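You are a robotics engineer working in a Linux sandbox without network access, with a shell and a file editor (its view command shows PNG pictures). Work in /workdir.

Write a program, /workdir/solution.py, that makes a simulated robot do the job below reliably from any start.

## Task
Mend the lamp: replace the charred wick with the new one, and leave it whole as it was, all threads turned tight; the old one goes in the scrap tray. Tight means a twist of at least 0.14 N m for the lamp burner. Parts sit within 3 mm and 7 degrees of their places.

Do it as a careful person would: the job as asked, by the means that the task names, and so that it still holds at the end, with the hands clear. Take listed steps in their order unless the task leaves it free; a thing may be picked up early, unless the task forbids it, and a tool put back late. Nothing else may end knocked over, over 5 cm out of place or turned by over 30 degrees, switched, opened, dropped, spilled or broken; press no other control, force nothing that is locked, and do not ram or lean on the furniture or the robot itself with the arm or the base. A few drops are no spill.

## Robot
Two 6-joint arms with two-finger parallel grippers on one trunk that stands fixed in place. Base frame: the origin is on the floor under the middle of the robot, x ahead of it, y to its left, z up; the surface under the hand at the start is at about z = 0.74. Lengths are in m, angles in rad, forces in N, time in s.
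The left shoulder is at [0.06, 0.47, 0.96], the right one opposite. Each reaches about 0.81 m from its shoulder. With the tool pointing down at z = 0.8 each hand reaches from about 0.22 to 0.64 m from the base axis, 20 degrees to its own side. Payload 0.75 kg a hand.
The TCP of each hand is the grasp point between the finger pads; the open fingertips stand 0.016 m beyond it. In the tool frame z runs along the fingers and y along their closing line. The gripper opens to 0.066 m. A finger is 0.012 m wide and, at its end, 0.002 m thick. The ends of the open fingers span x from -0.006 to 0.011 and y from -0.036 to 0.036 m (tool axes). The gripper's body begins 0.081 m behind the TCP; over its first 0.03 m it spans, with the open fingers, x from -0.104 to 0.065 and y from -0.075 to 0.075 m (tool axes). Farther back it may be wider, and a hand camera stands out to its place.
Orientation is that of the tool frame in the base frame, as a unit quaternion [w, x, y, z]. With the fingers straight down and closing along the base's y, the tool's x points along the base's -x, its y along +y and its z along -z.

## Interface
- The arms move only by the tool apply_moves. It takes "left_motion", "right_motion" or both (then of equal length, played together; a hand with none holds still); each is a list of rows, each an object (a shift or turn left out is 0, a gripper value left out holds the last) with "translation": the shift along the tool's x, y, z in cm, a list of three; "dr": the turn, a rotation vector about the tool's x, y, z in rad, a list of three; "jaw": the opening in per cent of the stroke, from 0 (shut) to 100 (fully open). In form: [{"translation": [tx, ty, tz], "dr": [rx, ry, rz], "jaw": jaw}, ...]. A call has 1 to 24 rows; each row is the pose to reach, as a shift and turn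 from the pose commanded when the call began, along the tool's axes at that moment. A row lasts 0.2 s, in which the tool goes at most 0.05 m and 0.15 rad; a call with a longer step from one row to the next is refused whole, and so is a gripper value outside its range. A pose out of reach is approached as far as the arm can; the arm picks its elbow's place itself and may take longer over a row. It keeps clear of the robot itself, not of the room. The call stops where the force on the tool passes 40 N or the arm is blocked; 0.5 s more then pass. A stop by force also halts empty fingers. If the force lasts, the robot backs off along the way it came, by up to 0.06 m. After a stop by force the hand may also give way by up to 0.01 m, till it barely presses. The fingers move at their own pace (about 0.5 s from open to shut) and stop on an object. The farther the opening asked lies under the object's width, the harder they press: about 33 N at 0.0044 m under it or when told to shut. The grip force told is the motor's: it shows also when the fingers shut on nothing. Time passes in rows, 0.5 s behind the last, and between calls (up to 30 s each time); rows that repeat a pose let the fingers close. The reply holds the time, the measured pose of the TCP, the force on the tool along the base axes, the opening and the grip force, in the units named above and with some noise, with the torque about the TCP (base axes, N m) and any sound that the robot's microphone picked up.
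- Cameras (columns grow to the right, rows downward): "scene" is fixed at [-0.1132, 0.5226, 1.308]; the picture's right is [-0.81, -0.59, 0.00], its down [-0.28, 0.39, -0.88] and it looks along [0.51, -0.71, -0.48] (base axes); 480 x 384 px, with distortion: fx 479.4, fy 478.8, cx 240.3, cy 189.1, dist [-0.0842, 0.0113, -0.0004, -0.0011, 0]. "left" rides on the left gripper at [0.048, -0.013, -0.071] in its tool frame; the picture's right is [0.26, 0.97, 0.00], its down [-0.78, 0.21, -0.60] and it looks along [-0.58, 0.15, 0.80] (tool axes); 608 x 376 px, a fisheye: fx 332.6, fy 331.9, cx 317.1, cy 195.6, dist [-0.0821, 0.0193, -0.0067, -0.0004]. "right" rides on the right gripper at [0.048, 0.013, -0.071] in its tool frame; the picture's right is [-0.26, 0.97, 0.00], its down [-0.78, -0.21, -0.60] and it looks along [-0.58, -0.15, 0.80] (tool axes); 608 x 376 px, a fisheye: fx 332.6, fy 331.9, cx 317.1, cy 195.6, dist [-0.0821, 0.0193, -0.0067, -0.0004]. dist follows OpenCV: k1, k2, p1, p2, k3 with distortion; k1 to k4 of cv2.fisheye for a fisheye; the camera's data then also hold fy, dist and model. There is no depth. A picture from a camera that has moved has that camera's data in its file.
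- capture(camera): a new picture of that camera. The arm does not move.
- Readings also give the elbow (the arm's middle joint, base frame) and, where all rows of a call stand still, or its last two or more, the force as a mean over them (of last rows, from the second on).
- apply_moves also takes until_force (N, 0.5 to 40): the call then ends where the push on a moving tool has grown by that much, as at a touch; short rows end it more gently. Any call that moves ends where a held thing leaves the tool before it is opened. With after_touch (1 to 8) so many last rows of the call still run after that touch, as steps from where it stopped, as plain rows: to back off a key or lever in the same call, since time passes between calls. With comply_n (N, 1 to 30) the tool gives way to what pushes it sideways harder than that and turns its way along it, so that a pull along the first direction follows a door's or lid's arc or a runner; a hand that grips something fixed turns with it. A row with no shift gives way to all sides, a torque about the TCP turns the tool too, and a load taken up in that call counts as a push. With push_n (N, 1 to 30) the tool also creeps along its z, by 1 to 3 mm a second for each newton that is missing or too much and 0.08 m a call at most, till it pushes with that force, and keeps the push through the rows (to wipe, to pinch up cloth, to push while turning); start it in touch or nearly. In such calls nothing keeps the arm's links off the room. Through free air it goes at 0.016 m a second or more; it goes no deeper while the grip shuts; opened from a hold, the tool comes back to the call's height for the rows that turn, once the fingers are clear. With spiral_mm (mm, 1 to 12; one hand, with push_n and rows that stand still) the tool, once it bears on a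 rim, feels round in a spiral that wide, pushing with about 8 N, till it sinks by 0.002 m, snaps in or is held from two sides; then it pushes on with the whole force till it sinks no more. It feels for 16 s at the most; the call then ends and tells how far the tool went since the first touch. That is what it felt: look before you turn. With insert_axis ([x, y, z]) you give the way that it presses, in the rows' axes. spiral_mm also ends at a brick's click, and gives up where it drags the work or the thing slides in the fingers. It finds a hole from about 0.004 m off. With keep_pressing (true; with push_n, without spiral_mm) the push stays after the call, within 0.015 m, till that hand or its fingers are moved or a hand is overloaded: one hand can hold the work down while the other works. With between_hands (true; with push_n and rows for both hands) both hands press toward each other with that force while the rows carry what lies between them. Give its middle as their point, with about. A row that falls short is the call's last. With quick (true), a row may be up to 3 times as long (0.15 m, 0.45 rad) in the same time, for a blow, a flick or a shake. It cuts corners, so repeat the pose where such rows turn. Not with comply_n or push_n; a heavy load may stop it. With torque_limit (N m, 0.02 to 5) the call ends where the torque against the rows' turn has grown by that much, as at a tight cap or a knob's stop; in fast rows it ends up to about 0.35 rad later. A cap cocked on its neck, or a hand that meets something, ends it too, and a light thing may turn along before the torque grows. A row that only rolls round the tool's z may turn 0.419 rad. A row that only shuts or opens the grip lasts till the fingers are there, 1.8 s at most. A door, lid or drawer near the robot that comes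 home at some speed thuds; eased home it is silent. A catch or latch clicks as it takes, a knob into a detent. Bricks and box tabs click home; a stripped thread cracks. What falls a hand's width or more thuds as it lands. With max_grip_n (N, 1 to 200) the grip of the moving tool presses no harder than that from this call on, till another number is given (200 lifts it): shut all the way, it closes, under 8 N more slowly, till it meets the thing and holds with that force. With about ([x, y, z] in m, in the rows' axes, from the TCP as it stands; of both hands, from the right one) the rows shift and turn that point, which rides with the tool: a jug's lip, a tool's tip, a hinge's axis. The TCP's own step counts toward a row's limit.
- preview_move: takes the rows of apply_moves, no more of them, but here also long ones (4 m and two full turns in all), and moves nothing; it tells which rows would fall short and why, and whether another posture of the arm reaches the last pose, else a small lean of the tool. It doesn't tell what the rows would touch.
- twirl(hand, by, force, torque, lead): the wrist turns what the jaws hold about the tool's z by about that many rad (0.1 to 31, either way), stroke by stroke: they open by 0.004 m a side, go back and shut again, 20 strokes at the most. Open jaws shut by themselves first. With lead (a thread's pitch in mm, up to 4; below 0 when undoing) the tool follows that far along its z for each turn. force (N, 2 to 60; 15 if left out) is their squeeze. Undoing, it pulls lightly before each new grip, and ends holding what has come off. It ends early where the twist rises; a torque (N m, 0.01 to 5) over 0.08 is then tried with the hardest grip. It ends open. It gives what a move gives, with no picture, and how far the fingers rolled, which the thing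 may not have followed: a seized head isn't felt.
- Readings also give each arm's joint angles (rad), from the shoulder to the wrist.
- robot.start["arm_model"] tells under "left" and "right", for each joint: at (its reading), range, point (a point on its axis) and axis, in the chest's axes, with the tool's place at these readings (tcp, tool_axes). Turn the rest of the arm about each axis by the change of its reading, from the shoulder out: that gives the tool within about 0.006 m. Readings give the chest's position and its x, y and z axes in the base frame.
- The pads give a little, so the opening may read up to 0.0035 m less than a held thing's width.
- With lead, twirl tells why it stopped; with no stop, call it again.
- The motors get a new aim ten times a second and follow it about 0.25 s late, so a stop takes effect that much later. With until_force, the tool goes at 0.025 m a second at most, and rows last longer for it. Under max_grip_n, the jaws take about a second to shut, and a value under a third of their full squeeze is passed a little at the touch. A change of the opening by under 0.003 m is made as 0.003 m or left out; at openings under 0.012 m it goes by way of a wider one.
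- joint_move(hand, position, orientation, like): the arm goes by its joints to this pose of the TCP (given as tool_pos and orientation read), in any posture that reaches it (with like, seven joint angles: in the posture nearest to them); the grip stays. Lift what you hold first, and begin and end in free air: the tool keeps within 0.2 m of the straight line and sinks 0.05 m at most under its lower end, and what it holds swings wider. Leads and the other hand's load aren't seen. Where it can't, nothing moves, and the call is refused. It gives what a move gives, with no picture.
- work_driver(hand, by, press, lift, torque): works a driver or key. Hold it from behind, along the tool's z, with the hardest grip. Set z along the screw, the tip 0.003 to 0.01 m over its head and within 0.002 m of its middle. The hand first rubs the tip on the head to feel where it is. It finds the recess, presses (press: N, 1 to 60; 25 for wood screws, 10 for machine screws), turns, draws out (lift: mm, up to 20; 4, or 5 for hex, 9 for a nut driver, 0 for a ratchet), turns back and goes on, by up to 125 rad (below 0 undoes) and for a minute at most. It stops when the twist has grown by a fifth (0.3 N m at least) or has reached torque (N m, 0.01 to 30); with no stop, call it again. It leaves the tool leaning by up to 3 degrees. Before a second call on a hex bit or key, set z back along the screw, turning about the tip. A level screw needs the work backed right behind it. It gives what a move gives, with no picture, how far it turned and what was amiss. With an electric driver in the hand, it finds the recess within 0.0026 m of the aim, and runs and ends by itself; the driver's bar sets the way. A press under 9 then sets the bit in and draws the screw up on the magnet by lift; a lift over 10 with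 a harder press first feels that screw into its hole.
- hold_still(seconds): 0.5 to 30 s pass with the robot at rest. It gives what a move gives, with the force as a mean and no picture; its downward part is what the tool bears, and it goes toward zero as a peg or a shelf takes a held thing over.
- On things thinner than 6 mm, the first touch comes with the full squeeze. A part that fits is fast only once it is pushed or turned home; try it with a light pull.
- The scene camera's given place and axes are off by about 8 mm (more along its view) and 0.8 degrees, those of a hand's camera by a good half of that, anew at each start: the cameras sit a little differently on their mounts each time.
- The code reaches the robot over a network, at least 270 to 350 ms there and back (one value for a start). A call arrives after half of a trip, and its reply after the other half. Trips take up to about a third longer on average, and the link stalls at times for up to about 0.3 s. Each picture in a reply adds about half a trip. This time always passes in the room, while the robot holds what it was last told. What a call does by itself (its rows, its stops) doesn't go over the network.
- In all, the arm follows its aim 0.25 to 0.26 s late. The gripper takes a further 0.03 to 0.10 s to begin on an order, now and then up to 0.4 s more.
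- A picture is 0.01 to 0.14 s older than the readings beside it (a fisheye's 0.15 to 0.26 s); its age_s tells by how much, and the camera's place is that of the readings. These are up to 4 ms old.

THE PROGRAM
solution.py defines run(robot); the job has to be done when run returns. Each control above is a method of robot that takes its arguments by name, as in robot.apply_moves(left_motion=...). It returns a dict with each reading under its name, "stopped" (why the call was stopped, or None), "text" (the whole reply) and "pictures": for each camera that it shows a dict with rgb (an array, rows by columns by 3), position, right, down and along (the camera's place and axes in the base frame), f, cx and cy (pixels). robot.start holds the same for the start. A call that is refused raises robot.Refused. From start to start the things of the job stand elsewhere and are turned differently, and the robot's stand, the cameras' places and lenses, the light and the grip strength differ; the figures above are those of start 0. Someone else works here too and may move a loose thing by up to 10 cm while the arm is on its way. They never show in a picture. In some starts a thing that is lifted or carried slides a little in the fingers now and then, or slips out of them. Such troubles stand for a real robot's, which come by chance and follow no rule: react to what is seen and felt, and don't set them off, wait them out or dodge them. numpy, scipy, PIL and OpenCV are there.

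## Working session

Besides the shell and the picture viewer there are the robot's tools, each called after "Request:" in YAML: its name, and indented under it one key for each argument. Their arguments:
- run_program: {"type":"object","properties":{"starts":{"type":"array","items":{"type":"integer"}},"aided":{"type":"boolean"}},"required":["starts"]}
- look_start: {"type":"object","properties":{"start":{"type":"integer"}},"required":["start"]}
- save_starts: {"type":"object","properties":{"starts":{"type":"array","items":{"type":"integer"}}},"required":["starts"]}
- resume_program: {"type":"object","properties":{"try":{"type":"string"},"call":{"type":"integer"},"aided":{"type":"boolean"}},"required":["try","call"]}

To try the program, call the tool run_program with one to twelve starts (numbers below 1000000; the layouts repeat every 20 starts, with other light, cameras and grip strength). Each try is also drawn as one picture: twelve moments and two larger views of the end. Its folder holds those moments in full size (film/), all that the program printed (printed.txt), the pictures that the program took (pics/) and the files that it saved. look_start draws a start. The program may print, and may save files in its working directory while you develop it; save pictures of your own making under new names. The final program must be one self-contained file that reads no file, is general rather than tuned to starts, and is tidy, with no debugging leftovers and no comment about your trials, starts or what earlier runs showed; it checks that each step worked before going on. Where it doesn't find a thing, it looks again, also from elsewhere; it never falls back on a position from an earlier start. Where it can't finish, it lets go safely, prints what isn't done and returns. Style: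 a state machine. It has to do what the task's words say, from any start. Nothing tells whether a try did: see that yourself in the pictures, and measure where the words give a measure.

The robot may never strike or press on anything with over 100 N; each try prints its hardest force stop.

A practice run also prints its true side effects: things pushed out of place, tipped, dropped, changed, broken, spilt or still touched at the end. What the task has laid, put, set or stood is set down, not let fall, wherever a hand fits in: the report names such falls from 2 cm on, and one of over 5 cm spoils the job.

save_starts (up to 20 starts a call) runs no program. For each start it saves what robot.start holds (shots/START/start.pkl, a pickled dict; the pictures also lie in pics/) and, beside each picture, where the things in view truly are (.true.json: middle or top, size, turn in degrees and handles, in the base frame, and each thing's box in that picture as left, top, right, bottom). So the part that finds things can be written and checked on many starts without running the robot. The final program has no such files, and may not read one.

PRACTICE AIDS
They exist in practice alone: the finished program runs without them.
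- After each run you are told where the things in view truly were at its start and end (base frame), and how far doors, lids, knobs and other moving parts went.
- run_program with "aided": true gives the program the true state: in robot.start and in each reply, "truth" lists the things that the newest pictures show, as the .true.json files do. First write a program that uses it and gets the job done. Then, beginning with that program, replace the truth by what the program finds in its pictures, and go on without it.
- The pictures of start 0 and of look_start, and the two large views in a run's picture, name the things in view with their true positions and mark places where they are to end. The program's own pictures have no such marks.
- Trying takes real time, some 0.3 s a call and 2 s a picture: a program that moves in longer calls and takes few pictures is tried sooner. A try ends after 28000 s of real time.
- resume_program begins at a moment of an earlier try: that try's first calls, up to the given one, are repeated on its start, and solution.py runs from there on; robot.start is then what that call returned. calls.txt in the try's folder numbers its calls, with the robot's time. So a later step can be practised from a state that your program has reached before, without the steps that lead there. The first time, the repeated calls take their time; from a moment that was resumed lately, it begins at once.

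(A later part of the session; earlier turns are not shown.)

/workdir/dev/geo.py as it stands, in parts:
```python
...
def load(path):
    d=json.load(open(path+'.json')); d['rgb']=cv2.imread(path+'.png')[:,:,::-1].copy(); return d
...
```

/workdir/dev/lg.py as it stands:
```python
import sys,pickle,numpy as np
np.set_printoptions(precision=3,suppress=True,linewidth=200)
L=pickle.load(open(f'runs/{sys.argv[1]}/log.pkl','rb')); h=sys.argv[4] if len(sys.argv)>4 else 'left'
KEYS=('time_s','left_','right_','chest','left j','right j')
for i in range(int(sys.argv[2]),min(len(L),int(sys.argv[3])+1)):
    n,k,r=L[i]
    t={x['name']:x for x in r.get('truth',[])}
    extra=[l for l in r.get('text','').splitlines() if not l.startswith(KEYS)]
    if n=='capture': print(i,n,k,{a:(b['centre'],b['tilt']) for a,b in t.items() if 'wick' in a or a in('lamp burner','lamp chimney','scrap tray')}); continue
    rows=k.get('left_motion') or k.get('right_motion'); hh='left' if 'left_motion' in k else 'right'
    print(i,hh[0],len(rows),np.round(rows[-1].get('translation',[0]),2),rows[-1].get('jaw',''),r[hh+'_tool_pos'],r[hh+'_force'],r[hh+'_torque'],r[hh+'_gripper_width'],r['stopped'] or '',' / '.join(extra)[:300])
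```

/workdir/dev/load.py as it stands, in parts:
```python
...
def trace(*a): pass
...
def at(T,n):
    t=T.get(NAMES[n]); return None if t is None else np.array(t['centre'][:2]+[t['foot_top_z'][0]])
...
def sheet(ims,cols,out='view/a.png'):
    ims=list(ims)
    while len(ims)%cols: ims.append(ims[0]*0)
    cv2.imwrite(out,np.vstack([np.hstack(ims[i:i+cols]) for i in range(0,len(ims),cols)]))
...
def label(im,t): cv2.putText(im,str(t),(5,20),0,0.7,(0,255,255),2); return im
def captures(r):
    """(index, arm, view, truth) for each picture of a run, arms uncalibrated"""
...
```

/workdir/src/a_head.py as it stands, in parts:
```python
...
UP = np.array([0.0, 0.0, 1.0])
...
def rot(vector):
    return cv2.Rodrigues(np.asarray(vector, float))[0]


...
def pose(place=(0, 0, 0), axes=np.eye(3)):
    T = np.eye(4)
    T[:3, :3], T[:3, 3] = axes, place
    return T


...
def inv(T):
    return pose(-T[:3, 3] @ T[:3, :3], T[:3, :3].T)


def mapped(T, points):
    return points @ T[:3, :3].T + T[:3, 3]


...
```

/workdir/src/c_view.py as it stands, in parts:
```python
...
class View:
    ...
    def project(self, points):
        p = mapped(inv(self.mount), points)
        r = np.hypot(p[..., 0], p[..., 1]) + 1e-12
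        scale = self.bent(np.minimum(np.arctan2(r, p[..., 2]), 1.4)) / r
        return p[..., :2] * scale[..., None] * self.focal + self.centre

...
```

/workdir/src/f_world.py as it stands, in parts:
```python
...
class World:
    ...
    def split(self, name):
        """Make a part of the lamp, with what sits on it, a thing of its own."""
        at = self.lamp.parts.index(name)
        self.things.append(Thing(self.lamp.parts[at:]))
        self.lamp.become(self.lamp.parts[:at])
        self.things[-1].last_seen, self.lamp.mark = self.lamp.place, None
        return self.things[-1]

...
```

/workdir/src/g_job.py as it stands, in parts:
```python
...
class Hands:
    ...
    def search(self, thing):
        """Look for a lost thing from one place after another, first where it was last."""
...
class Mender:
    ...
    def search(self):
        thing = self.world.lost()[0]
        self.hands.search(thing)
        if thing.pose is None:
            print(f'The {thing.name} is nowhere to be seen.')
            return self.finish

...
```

```bash
cd /workdir && for r in 016_start15 016_start8 016_start1 016_start16; do echo == $r; sed -n '/STATE fit_chimney/,$p' runs/$r/trace.txt | grep -v settle | grep -E "seen l foot|insert|lower|in hand|seated|hover" | tail -12 | cut -c1-230; done
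```

```text
== 016_start15
555 885   in hand chimney (np.float64(0.36), array([ 17.  ,  -0.55, 109.32]), array([-9.39,  0.47]), 'moved', array([ 1.7 , -0.37, -0.7 ])) w 0.034
555 885   hover miss [-1.73  0.46  1.52] [-0.33 -0.78 -0.11]
558 888   in hand chimney (np.float64(0.36), array([ 17.02,  -0.56, 109.33]), array([-9.4 ,  0.48]), 'moved', array([ 0.02, -0.01,  0.01])) w 0.034
558 888   hover miss [ 0.07  0.52 -1.74] [-0.01 -0.25 -0.42]
558 888 insert chimney yaw 0.0 foot [510. 121. 740.] y-89.0 t0 | new [0. 1. 0.] t0 | bur [0. 0. 0.] t0 y-163.0 | chi [ 0.  1. 17.] t0 | sha [ 0.  1. 17.] t0
559 890   lower 10.0 height 77.694 off [ 0.99  0.7  -0.29] lift 2.2 foot [510. 121. 740.] y-89.0 t0 | new [0. 1. 0.] t0 | bur [0. 0. 0.] t0 y-163.0 | chi [1. 1. 9.] t0 | sha [1. 1. 8.] t0
560 892   lower 7.0 height 72.399 off [1.16 0.68 1.41] lift 1.4 foot [510. 121. 740.] y-89.0 t0 | new [0. 1. 0.] t0 | bur [0. 0. 0.] t0 y-163.0 | chi [1. 1. 3.] t0 | sha [1. 1. 3.] t0
561 893   lower 3.0 height 69.497 off [0.72 0.76 1.51] lift 5.4 foot [510. 121. 740.] y-89.0 t0 | new [0. 1. 0.] t0 | bur [0. 0. 0.] t0 y-163.0 | chi [0. 1. 0.] t0 | sha [1. 1. 0.] t0
562 894   lower 3.0 height 69.563 off [1.83 0.22 4.57] lift 8.2 foot [510. 121. 740.] y-89.0 t0 | new [0. 1. 0.] t0 | bur [0. 0. 0.] t0 y-163.0 | chi [1. 0. 0.] t0 | sha [1. 1. 0.] t0
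566 898   seen l foot 0.381 336 moved [0.57 0.45] res [ 0.36 -0.21 -0.37] [-0.14  0.12] err [-0.3  -0.08] mark 13
566 898 seated chimney foot [510. 121. 740.] y-89.0 t0 | new [0. 1. 0.] t0 | bur [0. 0. 0.] t0 y-163.0 | chi [1. 1. 0.] t0 | sha [1. 1. 0.] t0
569 903   seen l foot 0.338 595 moved [-0.85  0.43] res [-0.3  -0.11 -0.06] [0.49 0.32] err [-1.15  0.34] mark 13
== 016_start8
390 642   in hand chimney (np.float64(0.35), array([ -1.71,  -0.24, 110.65]), array([0.39, 0.04]), 'moved', array([ 0.04, -0.05,  0.08])) w 0.034
390 642   seen l foot 0.404 412 moved [ 0.17 -0.82] res [ 0.24  0.04 -0.66] [ 0.16 -0.01] err [ 1.39 -0.79] mark 11
394 648   in hand chimney (np.float64(0.4), array([ -1.76,  -0.25, 110.51]), array([0.42, 0.04]), 'moved', array([-0.05, -0.01, -0.13])) w 0.034
394 648   hover miss [-0.39 -0.01 -0.11] [ 0.04 -0.12 -0.33]
394 648 insert chimney yaw 0.0 foot [460. 170. 740.] y-90.0 t0 | new [0. 1. 0.] t0 | bur [0. 0. 0.] t0 y-117.0 | chi [-1.  1. 19.] t0 | sha [-1.  1. 19.] t0
395 650   lower 10.0 height 78.846 off [-0.02  0.11  0.72] lift 1.6 foot [460. 170. 740.] y-90.0 t0 | new [0. 1. 0.] t0 | bur [0. 0. 0.] t0 y-117.0 | chi [ 0.  1. 10.] t0 | sha [-1.  1. 10.] t0
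396 651   lower 7.0 height 72.884 off [ 0.55 -0.15  1.75] lift 1.2 foot [460. 170. 740.] y-90.0 t0 | new [0. 1. 0.] t0 | bur [0. 0. 0.] t0 y-117.0 | chi [0. 1. 4.] t0 | sha [0. 1. 3.] t0
397 652   lower 3.0 height 69.627 off [ 0.67 -0.17  1.5 ] lift 3.4 foot [460. 170. 740.] y-90.0 t0 | new [0. 1. 0.] t0 | bur [0. 0. 0.] t0 y-117.0 | chi [0. 1. 0.] t0 | sha [0. 0. 0.] t0
398 654   lower 3.0 height 69.656 off [ 1.44 -0.6   4.52] lift 9.3 foot [460. 170. 740.] y-90.0 t0 | new [0. 1. 0.] t0 | bur [0. 0. 0.] t0 y-117.0 | chi [1. 0. 0.] t0 | sha [0. 0. 0.] t0
402 658   seen l foot 0.456 359 moved [0.05 0.38] res [ 0.14 -0.15 -0.25] [-0.07  0.11] err [ 1.44 -0.41] mark 12
402 658 seated chimney foot [460. 170. 740.] y-90.0 t0 | new [0. 1. 0.] t0 | bur [0. 0. 0.] t0 y-117.0 | chi [0. 1. 0.] t0 | sha [0. 1. 0.] t0
405 662   seen l foot 0.436 687 moved [ 0.14 -0.46] res [-0.09 -0.08  0.19] [0.13 0.1 ] err [ 1.58 -0.86] mark 12
== 016_start1
366 578   in hand chimney (np.float64(0.34), array([ -1.21,  -0.21, 110.45]), array([0.15, 0.16]), 'moved', array([ 0.37, -0.11, -0.04])) w 0.032
366 578   seen l foot 0.335 429 moved [ 0.38 -0.03] res [-0.14  0.12 -0.1 ] [ 0.22 -0.13] err [-4.78  0.03] mark 9
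372 586   in hand chimney (np.float64(0.4), array([ -1.6 ,  -0.14, 110.46]), array([0.38, 0.15]), 'moved', array([-0.39,  0.07,  0.01])) w 0.032
372 586   hover miss [0.06 0.05 0.81] [ 0.31 -0.12 -0.47]
372 586 insert chimney yaw 0.0 foot [360.  70. 740.] y-90.0 t0 | new [0. 0. 0.] t0 | bur [0. 0. 0.] t0 y-179.0 | chi [ 0.  1. 19.] t0 | sha [ 0.  1. 19.] t0
373 588   lower 10.0 height 77.643 off [ 1.05  0.35 -0.35] lift 1.3 foot [360.  70. 740.] y-90.0 t0 | new [0. 0. 0.] t0 | bur [0. 0. 0.] t0 y-179.0 | chi [1. 1. 8.] t0 | sha [1. 1. 8.] t0
374 589   lower 7.0 height 70.005 off [ 0.79  1.04 -0.99] lift 1.9 foot [360.  70. 740.] y-90.0 t0 | new [0. 0. 0.] t0 | bur [0. 0. 0.] t0 y-179.0 | chi [0. 1. 1.] t0 | sha [0. 1. 1.] t0
375 590   lower 3.0 height 69.342 off [0.88 0.74 1.34] lift 4.8 foot [360.  70. 740.] y-90.0 t0 | new [0. 0. 0.] t0 | bur [0. 0. 0.] t0 y-179.0 | chi [0. 1. 0.] t0 | sha [0. 1. 0.] t0
376 591   lower 3.0 height 69.399 off [1.48 0.17 4.39] lift 9.3 foot [360.  70. 740.] y-90.0 t0 | new [0. 0. 0.] t0 | bur [0. 0. 0.] t0 y-179.0 | chi [1. 1. 0.] t0 | sha [1. 1. 0.] t0
380 595   seen l foot 0.436 349 moved [0.51 0.8 ] res [ 0.05 -0.14 -0.04] [-0.01  0.11] err [-4.27  0.83] mark 10
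380 595 seated chimney foot [360.  70. 740.] y-90.0 t0 | new [0. 0. 0.] t0 | bur [0. 0. 0.] t0 y-179.0 | chi [0. 1. 0.] t0 | sha [0. 1. 0.] t0
383 600   seen l foot 0.374 697 moved [-0.7  -0.26] res [-0.28 -0.17  0.1 ] [0.42 0.29] err [-4.97  0.57] mark 10
== 016_start16
315 540   in hand chimney (np.float64(0.27), array([ -1.92,   0.45, 110.73]), array([ 0.36, -0.29]), 'moved', array([ 0.26, -0.08,  0.05])) w 0.032
315 540   seen l foot 0.331 368 moved [-0.46 -0.52] res [-0.29 -0.22  0.12] [0.14 0.09] err [-3.21  6.41] mark 9
321 548   in hand chimney (np.float64(0.34), array([ -2.16,   0.51, 110.91]), array([ 0.49, -0.31]), 'moved', array([-0.25,  0.06,  0.18])) w 0.032
321 548   hover miss [ 0.14 -0.83  0.05] [ 0.16 -0.11 -0.42]
321 548 insert chimney yaw 0.0 foot [360.  70. 740.] y-90.0 t0 | new [1. 1. 0.] t0 | bur [0. 0. 0.] t0 y-180.0 | chi [ 0.  1. 19.] t0 | sha [ 0.  0. 19.] t0
322 551   lower 10.0 height 77.923 off [0.32 0.12 0.1 ] lift 2.0 foot [360.  70. 740.] y-90.0 t0 | new [1. 1. 0.] t0 | bur [0. 0. 0.] t0 y-180.0 | chi [0. 1. 9.] t0 | sha [0. 1. 9.] t0
323 552   lower 7.0 height 71.247 off [0.11 0.2  0.43] lift 1.2 foot [360.  70. 740.] y-90.0 t0 | new [1. 1. 0.] t0 | bur [0. 0. 0.] t0 y-180.0 | chi [0. 1. 2.] t0 | sha [0. 1. 2.] t0
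324 553   lower 3.0 height 69.147 off [0.46 0.41 1.33] lift 4.5 foot [360.  70. 740.] y-90.0 t0 | new [1. 1. 0.] t0 | bur [0. 0. 0.] t0 y-180.0 | chi [0. 1. 0.] t0 | sha [0. 1. 0.] t0
325 554   lower 3.0 height 69.072 off [ 0.89 -0.03  4.25] lift 9.7 foot [360.  70. 740.] y-90.0 t0 | new [1. 1. 0.] t0 | bur [0. 0. 0.] t0 y-180.0 | chi [1. 1. 0.] t0 | sha [0. 1. 0.] t0
329 558   seen l foot 0.395 345 moved [0.4  0.28] res [ 0.06 -0.16 -0.09] [-0.01  0.11] err [-2.81  6.69] mark 10
329 558 seated chimney foot [360.  70. 740.] y-90.0 t0 | new [1. 1. 0.] t0 | bur [0. 0. 0.] t0 y-180.0 | chi [0. 1. 0.] t0 | sha [0. 1. 0.] t0
332 563   seen l foot 0.375 647 moved [-0.11 -0.18] res [-0.12 -0.14  0.17] [0.22 0.25] err [-2.92  6.5 ] mark 10
```

```bash
cd /workdir && cat > dev/s3.py <<'EOF'
exec(open('dev/load.py').read())
ims=[]
for r,idx in (('016_start8',(0,4,7,11,166,179)),('016_start15',(7,11,310,323)),('016_start16',(133,145)),('016_start1',(4,132,145))):
    for i,a,v,T in captures(r):
        if i not in idx or 'scrap tray' not in T: continue
        t=T['scrap tray']; P=inv(a.tool)@pose(at(T,'tray'),rot(np.radians(t['yaw'])*UP))
        c=v.project(mapped(P,np.array([0,0,.011]))).astype(int)
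        im=cv2.copyMakeBorder(v.image[:,:,::-1].astype(np.uint8),200,200,200,200,0)
        x,y=np.clip(c,-100,[700,470])+200
        ims.append(label(cv2.resize(im[y-80:y+80,x-100:x+100],None,fx=2,fy=2,interpolation=cv2.INTER_CUBIC),f'{r[4:]} {i}'))
sheet(ims,4)
EOF
python3 dev/s3.py; python3 - <<'EOF'
import json,glob
for f in glob.glob('/workdir/shots/3/pics/*scene.true.json'):
    for t in json.load(open(f))['things']:
        if 'scrap' in t['name']: print(t)
EOF
```

```text
{'name': 'lamp scrap', 'top': [0.354, -0.076, 0.744], 'size': [0.084, 0.064], 'yaw': -22.0}
{'name': 'scrap tray', 'centre': [0.354, -0.076, 0.751], 'size': [0.09, 0.07, 0.022], 'yaw': -22.0, 'tilt': 0, 'foot_top_z': [0.74, 0.762], 'box': [194, 258, 245, 297]}
```

View /workdir/view/a.png

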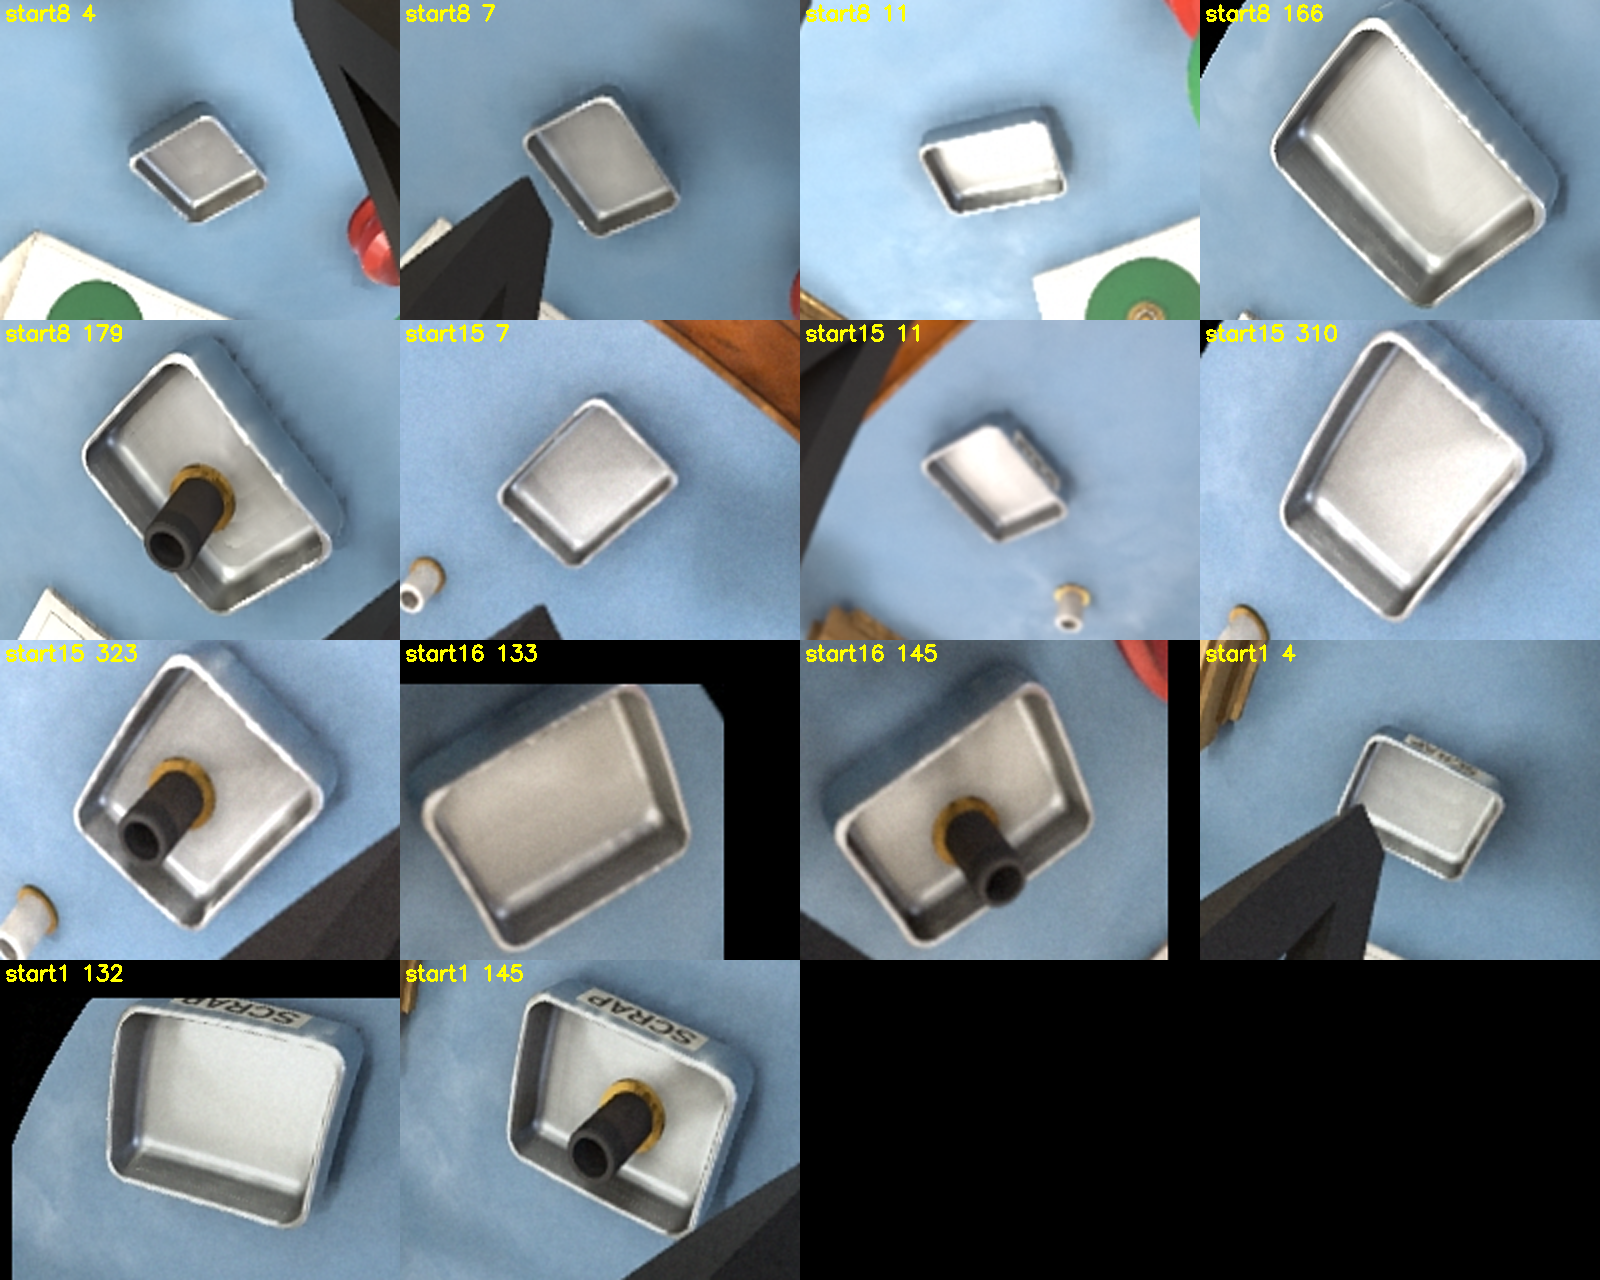

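```bash
cd /workdir && python3 - <<'EOF'
import re,glob
for f in sorted(glob.glob('runs/01[3-6]*/trace.txt')):
    print('==',f)
    last=None
    for l in open(f):
        if 'lifted' in l or 'left behind' in l: last=None
        if 'TROUBLE' in l or 'stopped' in l: print('   ',l[:110].strip())
        m=re.search(r"in hand (.*?) \(np.float64\((.*?)\), array\(\[(.*?)\]\), array\(\[(.*?)\]\), 'moved', array\(\[(.*?)\]",l)
        if m:
            mv=[float(x) for x in m[5].split(',')]
            if last==m[1] and max(map(abs,mv))>1.5: print('   ',l.split()[:2],m[1],m[2],m[3],'|',m[4],'| moved',mv)
            last=m[1]
EOF
python3 dev/lg.py 015_start16 100 112
```

```text
== runs/015_start16/trace.txt
    122 220   stopped: stopped in row 7 (left hand): the held thing left the tool; the commanded pose is now the m
    122 220 TROUBLE foot [361.  72. 740.] y-89.0 t0 | old [-1.  0.  0.] t0 foot [361.  72. 740.] t0 | old wick [36
    152 271 TROUBLE foot [361.  72. 740.] y-89.0 t0 | old [-1.  0.  0.] t0 foot [361.  72. 740.] t0 | old wick [36
    183 326 TROUBLE foot [361.  72. 740.] y-89.0 t0 | old [-1.  0.  0.] t0 foot [361.  72. 740.] t0 | old wick [36
    214 381 TROUBLE foot [361.  72. 740.] y-89.0 t0 | old [-1.  0.  0.] t0 foot [361.  72. 740.] t0 | old wick [36
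    245 437 TROUBLE foot [361.  72. 740.] y-89.0 t0 | old [-1.  0.  0.] t0 foot [361.  72. 740.] t0 | old wick [36
    276 492 TROUBLE foot [361.  72. 740.] y-89.0 t0 | old [-1.  0.  0.] t0 foot [361.  72. 740.] t0 | old wick [36
    307 548 TROUBLE foot [361.  72. 740.] y-89.0 t0 | old [-1.  0.  0.] t0 foot [361.  72. 740.] t0 | old wick [36
    338 603 TROUBLE foot [361.  72. 740.] y-89.0 t0 | old [-1.  0.  0.] t0 foot [361.  72. 740.] t0 | old wick [36
    369 659 TROUBLE foot [361.  72. 740.] y-89.0 t0 | old [-1.  0.  0.] t0 foot [361.  72. 740.] t0 | old wick [36
    400 714 TROUBLE foot [361.  72. 740.] y-89.0 t0 | old [-1.  0.  0.] t0 foot [361.  72. 740.] t0 | old wick [36
    431 770 TROUBLE foot [361.  72. 740.] y-89.0 t0 | old [-1.  0.  0.] t0 foot [361.  72. 740.] t0 | old wick [36
    462 825 TROUBLE foot [361.  72. 740.] y-89.0 t0 | old [-1.  0.  0.] t0 foot [361.  72. 740.] t0 | old wick [36
    493 880 TROUBLE foot [361.  72. 740.] y-89.0 t0 | old [-1.  0.  0.] t0 foot [361.  72. 740.] t0 | old wick [36
== runs/016_start1/trace.txt
== runs/016_start15/trace.txt
    24 57 TROUBLE foot [510. 120. 740.] y-90.0 t0 | old [0. 0. 0.] t0 | bur [0. 0. 0.] t0 y-90.0 | chi [0. 0. 0.]
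    37 77 TROUBLE foot [510. 120. 740.] y-90.0 t0 | old [0. 0. 0.] t0 | bur [0. 0. 0.] t0 y-90.0 | chi [0. 1. 0.]
    54 101 TROUBLE foot [510. 120. 740.] y-90.0 t0 | old [0. 0. 0.] t0 | bur [0. 0. 0.] t0 y-90.0 | chi [0. 1. 0.]
    77 134 TROUBLE foot [510. 120. 740.] y-90.0 t0 | old [0. 0. 0.] t0 | bur [0. 0. 0.] t0 y-90.0 | chi [0. 1. 0.]
    102 171 TROUBLE foot [510. 120. 740.] y-90.0 t0 | old [0. 0. 0.] t0 | bur [0. 0. 0.] t0 y-90.0 | chi [0. 1. 0.
    117 193 TROUBLE foot [510. 120. 740.] y-90.0 t0 | old [0. 0. 0.] t0 | bur [0. 0. 0.] t0 y-90.0 | chi [0. 1. 0.
    273 440 TROUBLE foot [510. 121. 740.] y-89.0 t0 foot [510. 121. 740.] t0 | old wick [445. -14. 740.] t0 | new
    335 535 TROUBLE foot [510. 121. 740.] y-89.0 t0 foot [510. 121. 740.] t0 | old wick [ 441. -115.  744.] t0 | n
    ['360', '573'] new wick 0.49  6.54, -0.03, 26.03 | -14.02,   0.03 | moved [0.97, -0.02, 3.54]
    ['555', '885'] chimney 0.36  17.  ,  -0.55, 109.32 | -9.39,  0.47 | moved [1.7, -0.37, -0.7]
== runs/016_start16/trace.txt
== runs/016_start8/trace.txt
100 l 3 [ 0.72 -0.51 -5.23]  [0.3574, 0.0643, 0.8618] [-0.1, -1.1, -5.1] [-0.03, -0.07, 0.0] 0.0656  head pan, tilt: [-0.037, 0.801]
101 l 15 [0]  [0.3586, 0.063, 0.8647] [0.9, -0.8, -3.8] [0.0, 0.07, 0.11] 0.0656  head pan, tilt: [-0.037, 0.801]
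102 l 3 [-1.13  1.59 -1.21]  [0.3443, 0.0529, 0.8749] [1.8, -2.3, -3.8] [0.1, -0.01, -0.09] 0.0656  head pan, tilt: [-0.037, 0.801]
103 l 1 [0. 0. 0.]  [0.3444, 0.0523, 0.8755] [2.4, -2.4, -3.4] [0.08, 0.02, -0.1] 0.0656  head pan, tilt: [-0.037, 0.801]
104 l 3 [ 0.55 -2.19  3.63]  [0.3566, 0.0622, 0.8545] [-0.4, -0.4, 2.7] [0.03, 0.09, 0.08] 0.0656  head pan, tilt: [-0.037, 0.801]
105 l 2 [-0.64  2.02 -3.71]  [0.3439, 0.053, 0.8743] [0.3, -1.0, -4.9] [-0.06, -0.08, 0.03] 0.0656  head pan, tilt: [-0.037, 0.801]
106 l 3 [ 0.52 -2.22  3.65]  [0.3565, 0.0628, 0.8541] [0.5, -1.4, 3.9] [0.03, 0.1, -0.06] 0.0656  head pan, tilt: [-0.037, 0.801]
107 l 2 [-0.63  2.01 -3.73]  [0.3444, 0.0537, 0.8748] [-0.2, 0.0, -4.7] [-0.02, -0.13, -0.05] 0.0656  head pan, tilt: [-0.037, 0.801]
108 l 3 [ 0.52 -2.16  3.66]  [0.3554, 0.0627, 0.8538] [0.6, -1.1, 2.1] [0.03, 0.09, -0.03] 0.0656  head pan, tilt: [-0.037, 0.801]
109 capture {'camera': 'left'} {'new wick': ([0.369, -0.185, 0.756], 0), 'lamp chimney': ([0.457, 0.199, 0.803], 0), 'lamp burner': ([0.361, 0.072, 0.814], 0), 'charred wick': ([0.361, 0.072, 0.818], 0), 'scrap tray': ([0.331, -0.078, 0.751], 0)}
110 l 4 [-0.07 -0.07  2.79]  [0.3558, 0.0627, 0.8258] [0.0, -1.1, 2.5] [0.04, 0.1, -0.02] 0.0656  head pan, tilt: [-0.037, 0.801]
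111 l 1 [0] 0.0 [0.3555, 0.0646, 0.8236] [-3.4, 3.7, 1.6] [0.03, -0.05, 0.06] 0.0497  head pan, tilt: [-0.037, 0.801]
112 l 4 [0]  [0.3556, 0.0646, 0.8236] [-4.7, 6.4, 2.1] [-0.11, -0.09, -0.07] 0.0497  head pan, tilt: [-0.037, 0.801]
```

```bash
cd /workdir && python3 - <<'EOF'
import pickle,numpy as np
np.set_printoptions(precision=1,suppress=True,linewidth=200)
for r in ('016_start15','016_start8'):
    L=pickle.load(open(f'runs/{r}/log.pkl','rb'))
    for i,(n,k,rep) in enumerate(L):
        rows=k.get('left_motion') or k.get('right_motion')
        if rows and rows[-1].get('jaw',1)==0:
            h='left' if 'left_motion' in k else 'right'
            P=[np.array(L[j][2][h+'_tool_pos'])*1e3 for j in (i-3,i-1,i) if h+'_tool_pos' in L[j][2]]
            prev=L[i-1][1][h+'_motion']
            print(r[4:],i,h[0],'asked',round(10*np.linalg.norm(prev[-1]['translation']),1),'went',P[1]-P[0],'closing',P[2]-P[1],'w',rep[h+'_gripper_width'],'dt',round(rep['time_s']-L[i-1][2]['time_s'],1))
EOF
sed -n 1,30p runs/016_start15/trace.txt | tail -14 | cut -c1-150
```

```text
start15 24 l asked 51.7 went [  0.    1.5 -38.9] closing [-0.5  0.6 -3. ] w 0.0407 dt 2.0
start15 37 l asked 53.2 went [  0.3   1.2 -39.6] closing [-0.4  0.5 -2.1] w 0.0407 dt 2.1
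start15 54 l asked 51.5 went [  0.7   0.4 -37. ] closing [-0.1  0.5 -3.9] w 0.0407 dt 2.1
start15 77 l asked 52.7 went [ -0.3   0.6 -39.4] closing [-0.2  0.  -3.4] w 0.0407 dt 2.0
start15 102 l asked 54.7 went [  0.1   0.6 -39.6] closing [-1.3  1.4 -3.2] w 0.0407 dt 2.1
start15 117 l asked 56.0 went [ -0.1   0.6 -41.4] closing [ 0.1  0.3 -2.8] w 0.0407 dt 2.3
start15 136 l asked 52.6 went [ -0.9   1.9 -36.2] closing [-1.1  0.  -3.9] w 0.0338 dt 2.4
start15 167 l asked 27.7 went [ -0.1   0.5 -26.3] closing [-0.8  0.2 -3.6] w 0.0506 dt 1.7
start15 196 l asked 27.5 went [  0.2   0.7 -27.4] closing [-0.3 -0.2 -2.1] w 0.0506 dt 1.5
start15 207 l asked 28.3 went [  1.1  -0.4 -27.8] closing [-0.1  1.6 -3.8] w 0.05 dt 1.7
start15 228 l asked 27.7 went [  0.7  -0.3 -27.4] closing [ 0.1  0.5 -0.5] w 0.0498 dt 1.6
start15 255 l asked 31.6 went [  0.4   0.1 -31.5] closing [-1.   0.7 -2.7] w 0.0204 dt 2.3
start15 305 r asked 31.2 went [  1.4   1.2 -27.8] closing [-0.6 -1.  -3.3] w 0.0204 dt 2.2
start15 335 r asked 32.1 went [ -2.1  -1.4 -35.4] closing [ 0.9 -0.3 -0.6] w 0.026 dt 2.1
start15 356 r asked 31.9 went [ -0.7  -0.6 -32.1] closing [ 0.8 -1.4 -0.8] w 0.0195 dt 2.4
start15 381 l asked 32.0 went [  0.1   1.2 -33.8] closing [ 0.6  1.4 -1.4] w 0.0197 dt 2.6
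start15 418 l asked 28.3 went [ -0.5   1.2 -29.1] closing [ 0.9  0.5 -0.5] w 0.0498 dt 1.9
start15 466 l asked 28.6 went [  0.2   0.3 -28. ] closing [-0.2  0.  -0.3] w 0.0504 dt 1.7
start15 488 l asked 28.1 went [ -0.1  -0.1 -28.4] closing [ 0.4  0.2 -0.4] w 0.05 dt 1.8
start15 510 l asked 27.7 went [  0.6  -0.2 -27.7] closing [-0.4  0.  -0.5] w 0.0504 dt 1.9
start15 538 l asked 36.2 went [  0.2   0.7 -36. ] closing [-1.2  0.1 -1.5] w 0.034 dt 2.8
start8 26 l asked 37.1 went [  0.9  -0.2 -36.3] closing [-0.4  0.9 -2.4] w 0.0338 dt 2.1
start8 55 l asked 29.0 went [  0.5   0.7 -29.9] closing [-0.2 -0.7 -0.6] w 0.0504 dt 1.7
start8 84 l asked 28.2 went [ -0.1   0.4 -29.1] closing [-0.5 -0.1 -0.8] w 0.0504 dt 1.7
start8 95 l asked 27.6 went [  0.3   0.1 -28.7] closing [-0.1  0.2 -0.6] w 0.05 dt 1.7
start8 108 l asked 28.4 went [  0.4   0.7 -29.3] closing [-1.2 -0.4 -1.3] w 0.0497 dt 1.9
start8 135 l asked 30.7 went [  0.1   0.1 -28.8] closing [-1.9  1.  -3. ] w 0.0202 dt 2.1
start8 161 r asked 32.3 went [  0.4  -0.2 -32.5] closing [-0.5 -1.5 -2.5] w 0.0205 dt 2.6
start8 191 r asked 31.5 went [ -0.1  -0.4 -32. ] closing [ 0.4 -0.7 -0.5] w 0.0202 dt 2.1
start8 225 l asked 32.6 went [  0.4  -0.5 -32.6] closing [-1.3  2.7 -4.2] w 0.0194 dt 2.1
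start8 272 l asked 28.5 went [  0.    0.8 -29.7] closing [-0.3  0.3 -0.9] w 0.0497 dt 2.1
start8 312 l asked 28.1 went [  0.2   0.5 -28.5] closing [-0.5 -0.3 -0.9] w 0.0504 dt 1.9
start8 332 l asked 28.1 went [  0.2  -0.3 -28.4] closing [ 0.2  0.2 -0.3] w 0.0504 dt 1.8
start8 356 l asked 27.9 went [  0.2   0.2 -28.3] closing [ 0.4  0.3 -0.4] w 0.05 dt 1.7
start8 385 l asked 36.9 went [ -0.5   0.7 -35.8] closing [-1.3  0.2 -3.5] w 0.0338 dt 2.8
7 22   spotted new wick 0.925 0.463 [ 0.56 -0.17] [ 0.56 -0.16]
7 22   seen r new wick 0.463 72 moved [-1.83  0.93] res [ 0.65 -0.33 -0.85] [ 0.19 -0.15] err [-0.25 -3.82] mark 1
7 22   tray r 0.99 err [ 7.29 -3.71] yaw 172.552 171.0
11 33   spotted foot 0.576 0.343 [0.52 0.11] [0.51 0.12]
11 33   seen l foot 0.343 351 moved [-6.05  5.23] res [ 0.1  -0.05  0.14] [-0.12  0.06] err [ 1.81 -4.05] mark 0
11 33   spotted new wick 0.84 0.277 [ 0.56 -0.17] [ 0.56 -0.16]
11 33   seen l new wick 0.277 63 moved [1.59 1.63] res [-0.03 -0.31  0.35] [ 0.1  -0.26] err [-0.99 -3.12] mark 1
11 33   tray l 0.962 err [ 2.14 -3.71] yaw 172.552 171.0
14 40   spotted foot 0.738 0.31 [0.51 0.12] [0.51 0.12]
14 40   seen l foot 0.31 583 moved [-0.48 -0.82] res [-0.07  0.02 -0.05] [ 0.04 -0.12] err [ 0.23 -2.96] mark 0
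14 40 STATE take_off_chimney
18 48   seen l foot 0.411 597 moved [-1.26  1.39] res [-0.02  0.08  0.03] [-0.01 -0.04] err [-1.03 -1.58] mark 0
18 48 pick chimney left least pitch 0.16 turn [-0.1  -0.13  0.  ]
21 53   settle [-0.32  0.06  0.  ]
```

```bash
cd /workdir && for r in 016_start15 016_start8 016_start1 016_start16; do echo == $r; sed -n '/STATE tighten/,/STATE fit_chim/p' runs/$r/trace.txt | grep -E "idle|turn|snug" | awk '{ if ($3=="idle") printf "\n idle %s: ",$5; else if ($3=="turn") printf "%s ",$7; else {match($0,/y-?[0-9.]+$/); printf "[s %s lag %s %s] ",$7,$5,substr($0,RSTART)} }'; echo; done; python3 - <<'EOF'
import pickle
st=pickle.load(open('/workdir/shots/3/start.pkl','rb')); print(st['arm_model']['left']['range'])
EOF
```

```text
== 016_start15

 idle 0.123: -0.151 -0.135 -0.143 -0.153 -0.19 -0.151 -0.131 -0.144 -0.127 
 idle 0.124: -0.145 -0.173 -0.126 -0.189 -0.149 -0.187 -0.147 -0.134 -0.143 
 idle 0.103: -0.135 -0.216 -0.161 -0.171 -0.161 -0.155 -0.359 [s -0.404 lag -0.003 y-161.0] [s -0.367 lag -0.008 y-163.0] [s -0.367 lag -0.009 y-163.0] [s -0.247 lag 0.002 y-163.0] [s -0.514 lag -0.011 y-163.0] 
== 016_start8

 idle 0.084: -0.067 -0.132 -0.17 -0.184 -0.178 -0.203 -0.179 -0.159 -0.151 
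 idle 0.127: -0.227 -0.149 -0.138 -0.128 -0.194 -0.143 -0.121 -0.199 -0.138 
 idle 0.125: -0.193 -0.175 -0.152 -0.16 -0.19 -0.218 -0.364 [s -0.413 lag -0.008 y-108.0] [s -0.345 lag -0.005 y-110.0] [s -0.397 lag -0.005 y-112.0] [s -0.387 lag -0.005 y-115.0] [s -0.424 lag -0.007 y-117.0] [s -0.478 lag -0.01 y-117.0] 
== 016_start1

 idle 0.115: -0.155 -0.111 -0.183 -0.151 -0.159 -0.111 -0.178 -0.18 -0.159 -0.159 
 idle 0.065: -0.165 -0.158 -0.186 -0.121 -0.178 -0.156 -0.189 -0.127 -0.157 -0.126 
 idle 0.095: -0.134 -0.168 -0.161 -0.112 -0.333 [s -0.374 lag -0.022 y-173.0] [s -0.357 lag -0.02 y-176.0] [s -0.332 lag -0.022 y-178.0] [s -0.631 lag -0.029 y-179.0] 
== 016_start16

 idle 0.057: -0.145 -0.089 -0.094 -0.188 -0.17 -0.194 -0.109 -0.087 -0.049 -0.054 
 idle 0.123: -0.098 -0.094 -0.116 -0.173 -0.098 -0.168 -0.147 -0.176 -0.179 -0.065 
 idle 0.09: -0.105 -0.06 -0.163 -0.079 -0.344 [s -0.349 lag -0.018 y-174.0] [s -0.44 lag -0.018 y-176.0] [s -0.4 lag -0.013 y-179.0] [s -0.56 lag -0.023 y-180.0] 
[[-3.05433, 3.05433], [-1.81514, 1.22173], [0.0, 0.0], [0.03491, 3.10669], [-3.05433, 3.05433], [-1.8326, 2.19911], [-3.05433, 3.05433]]
```

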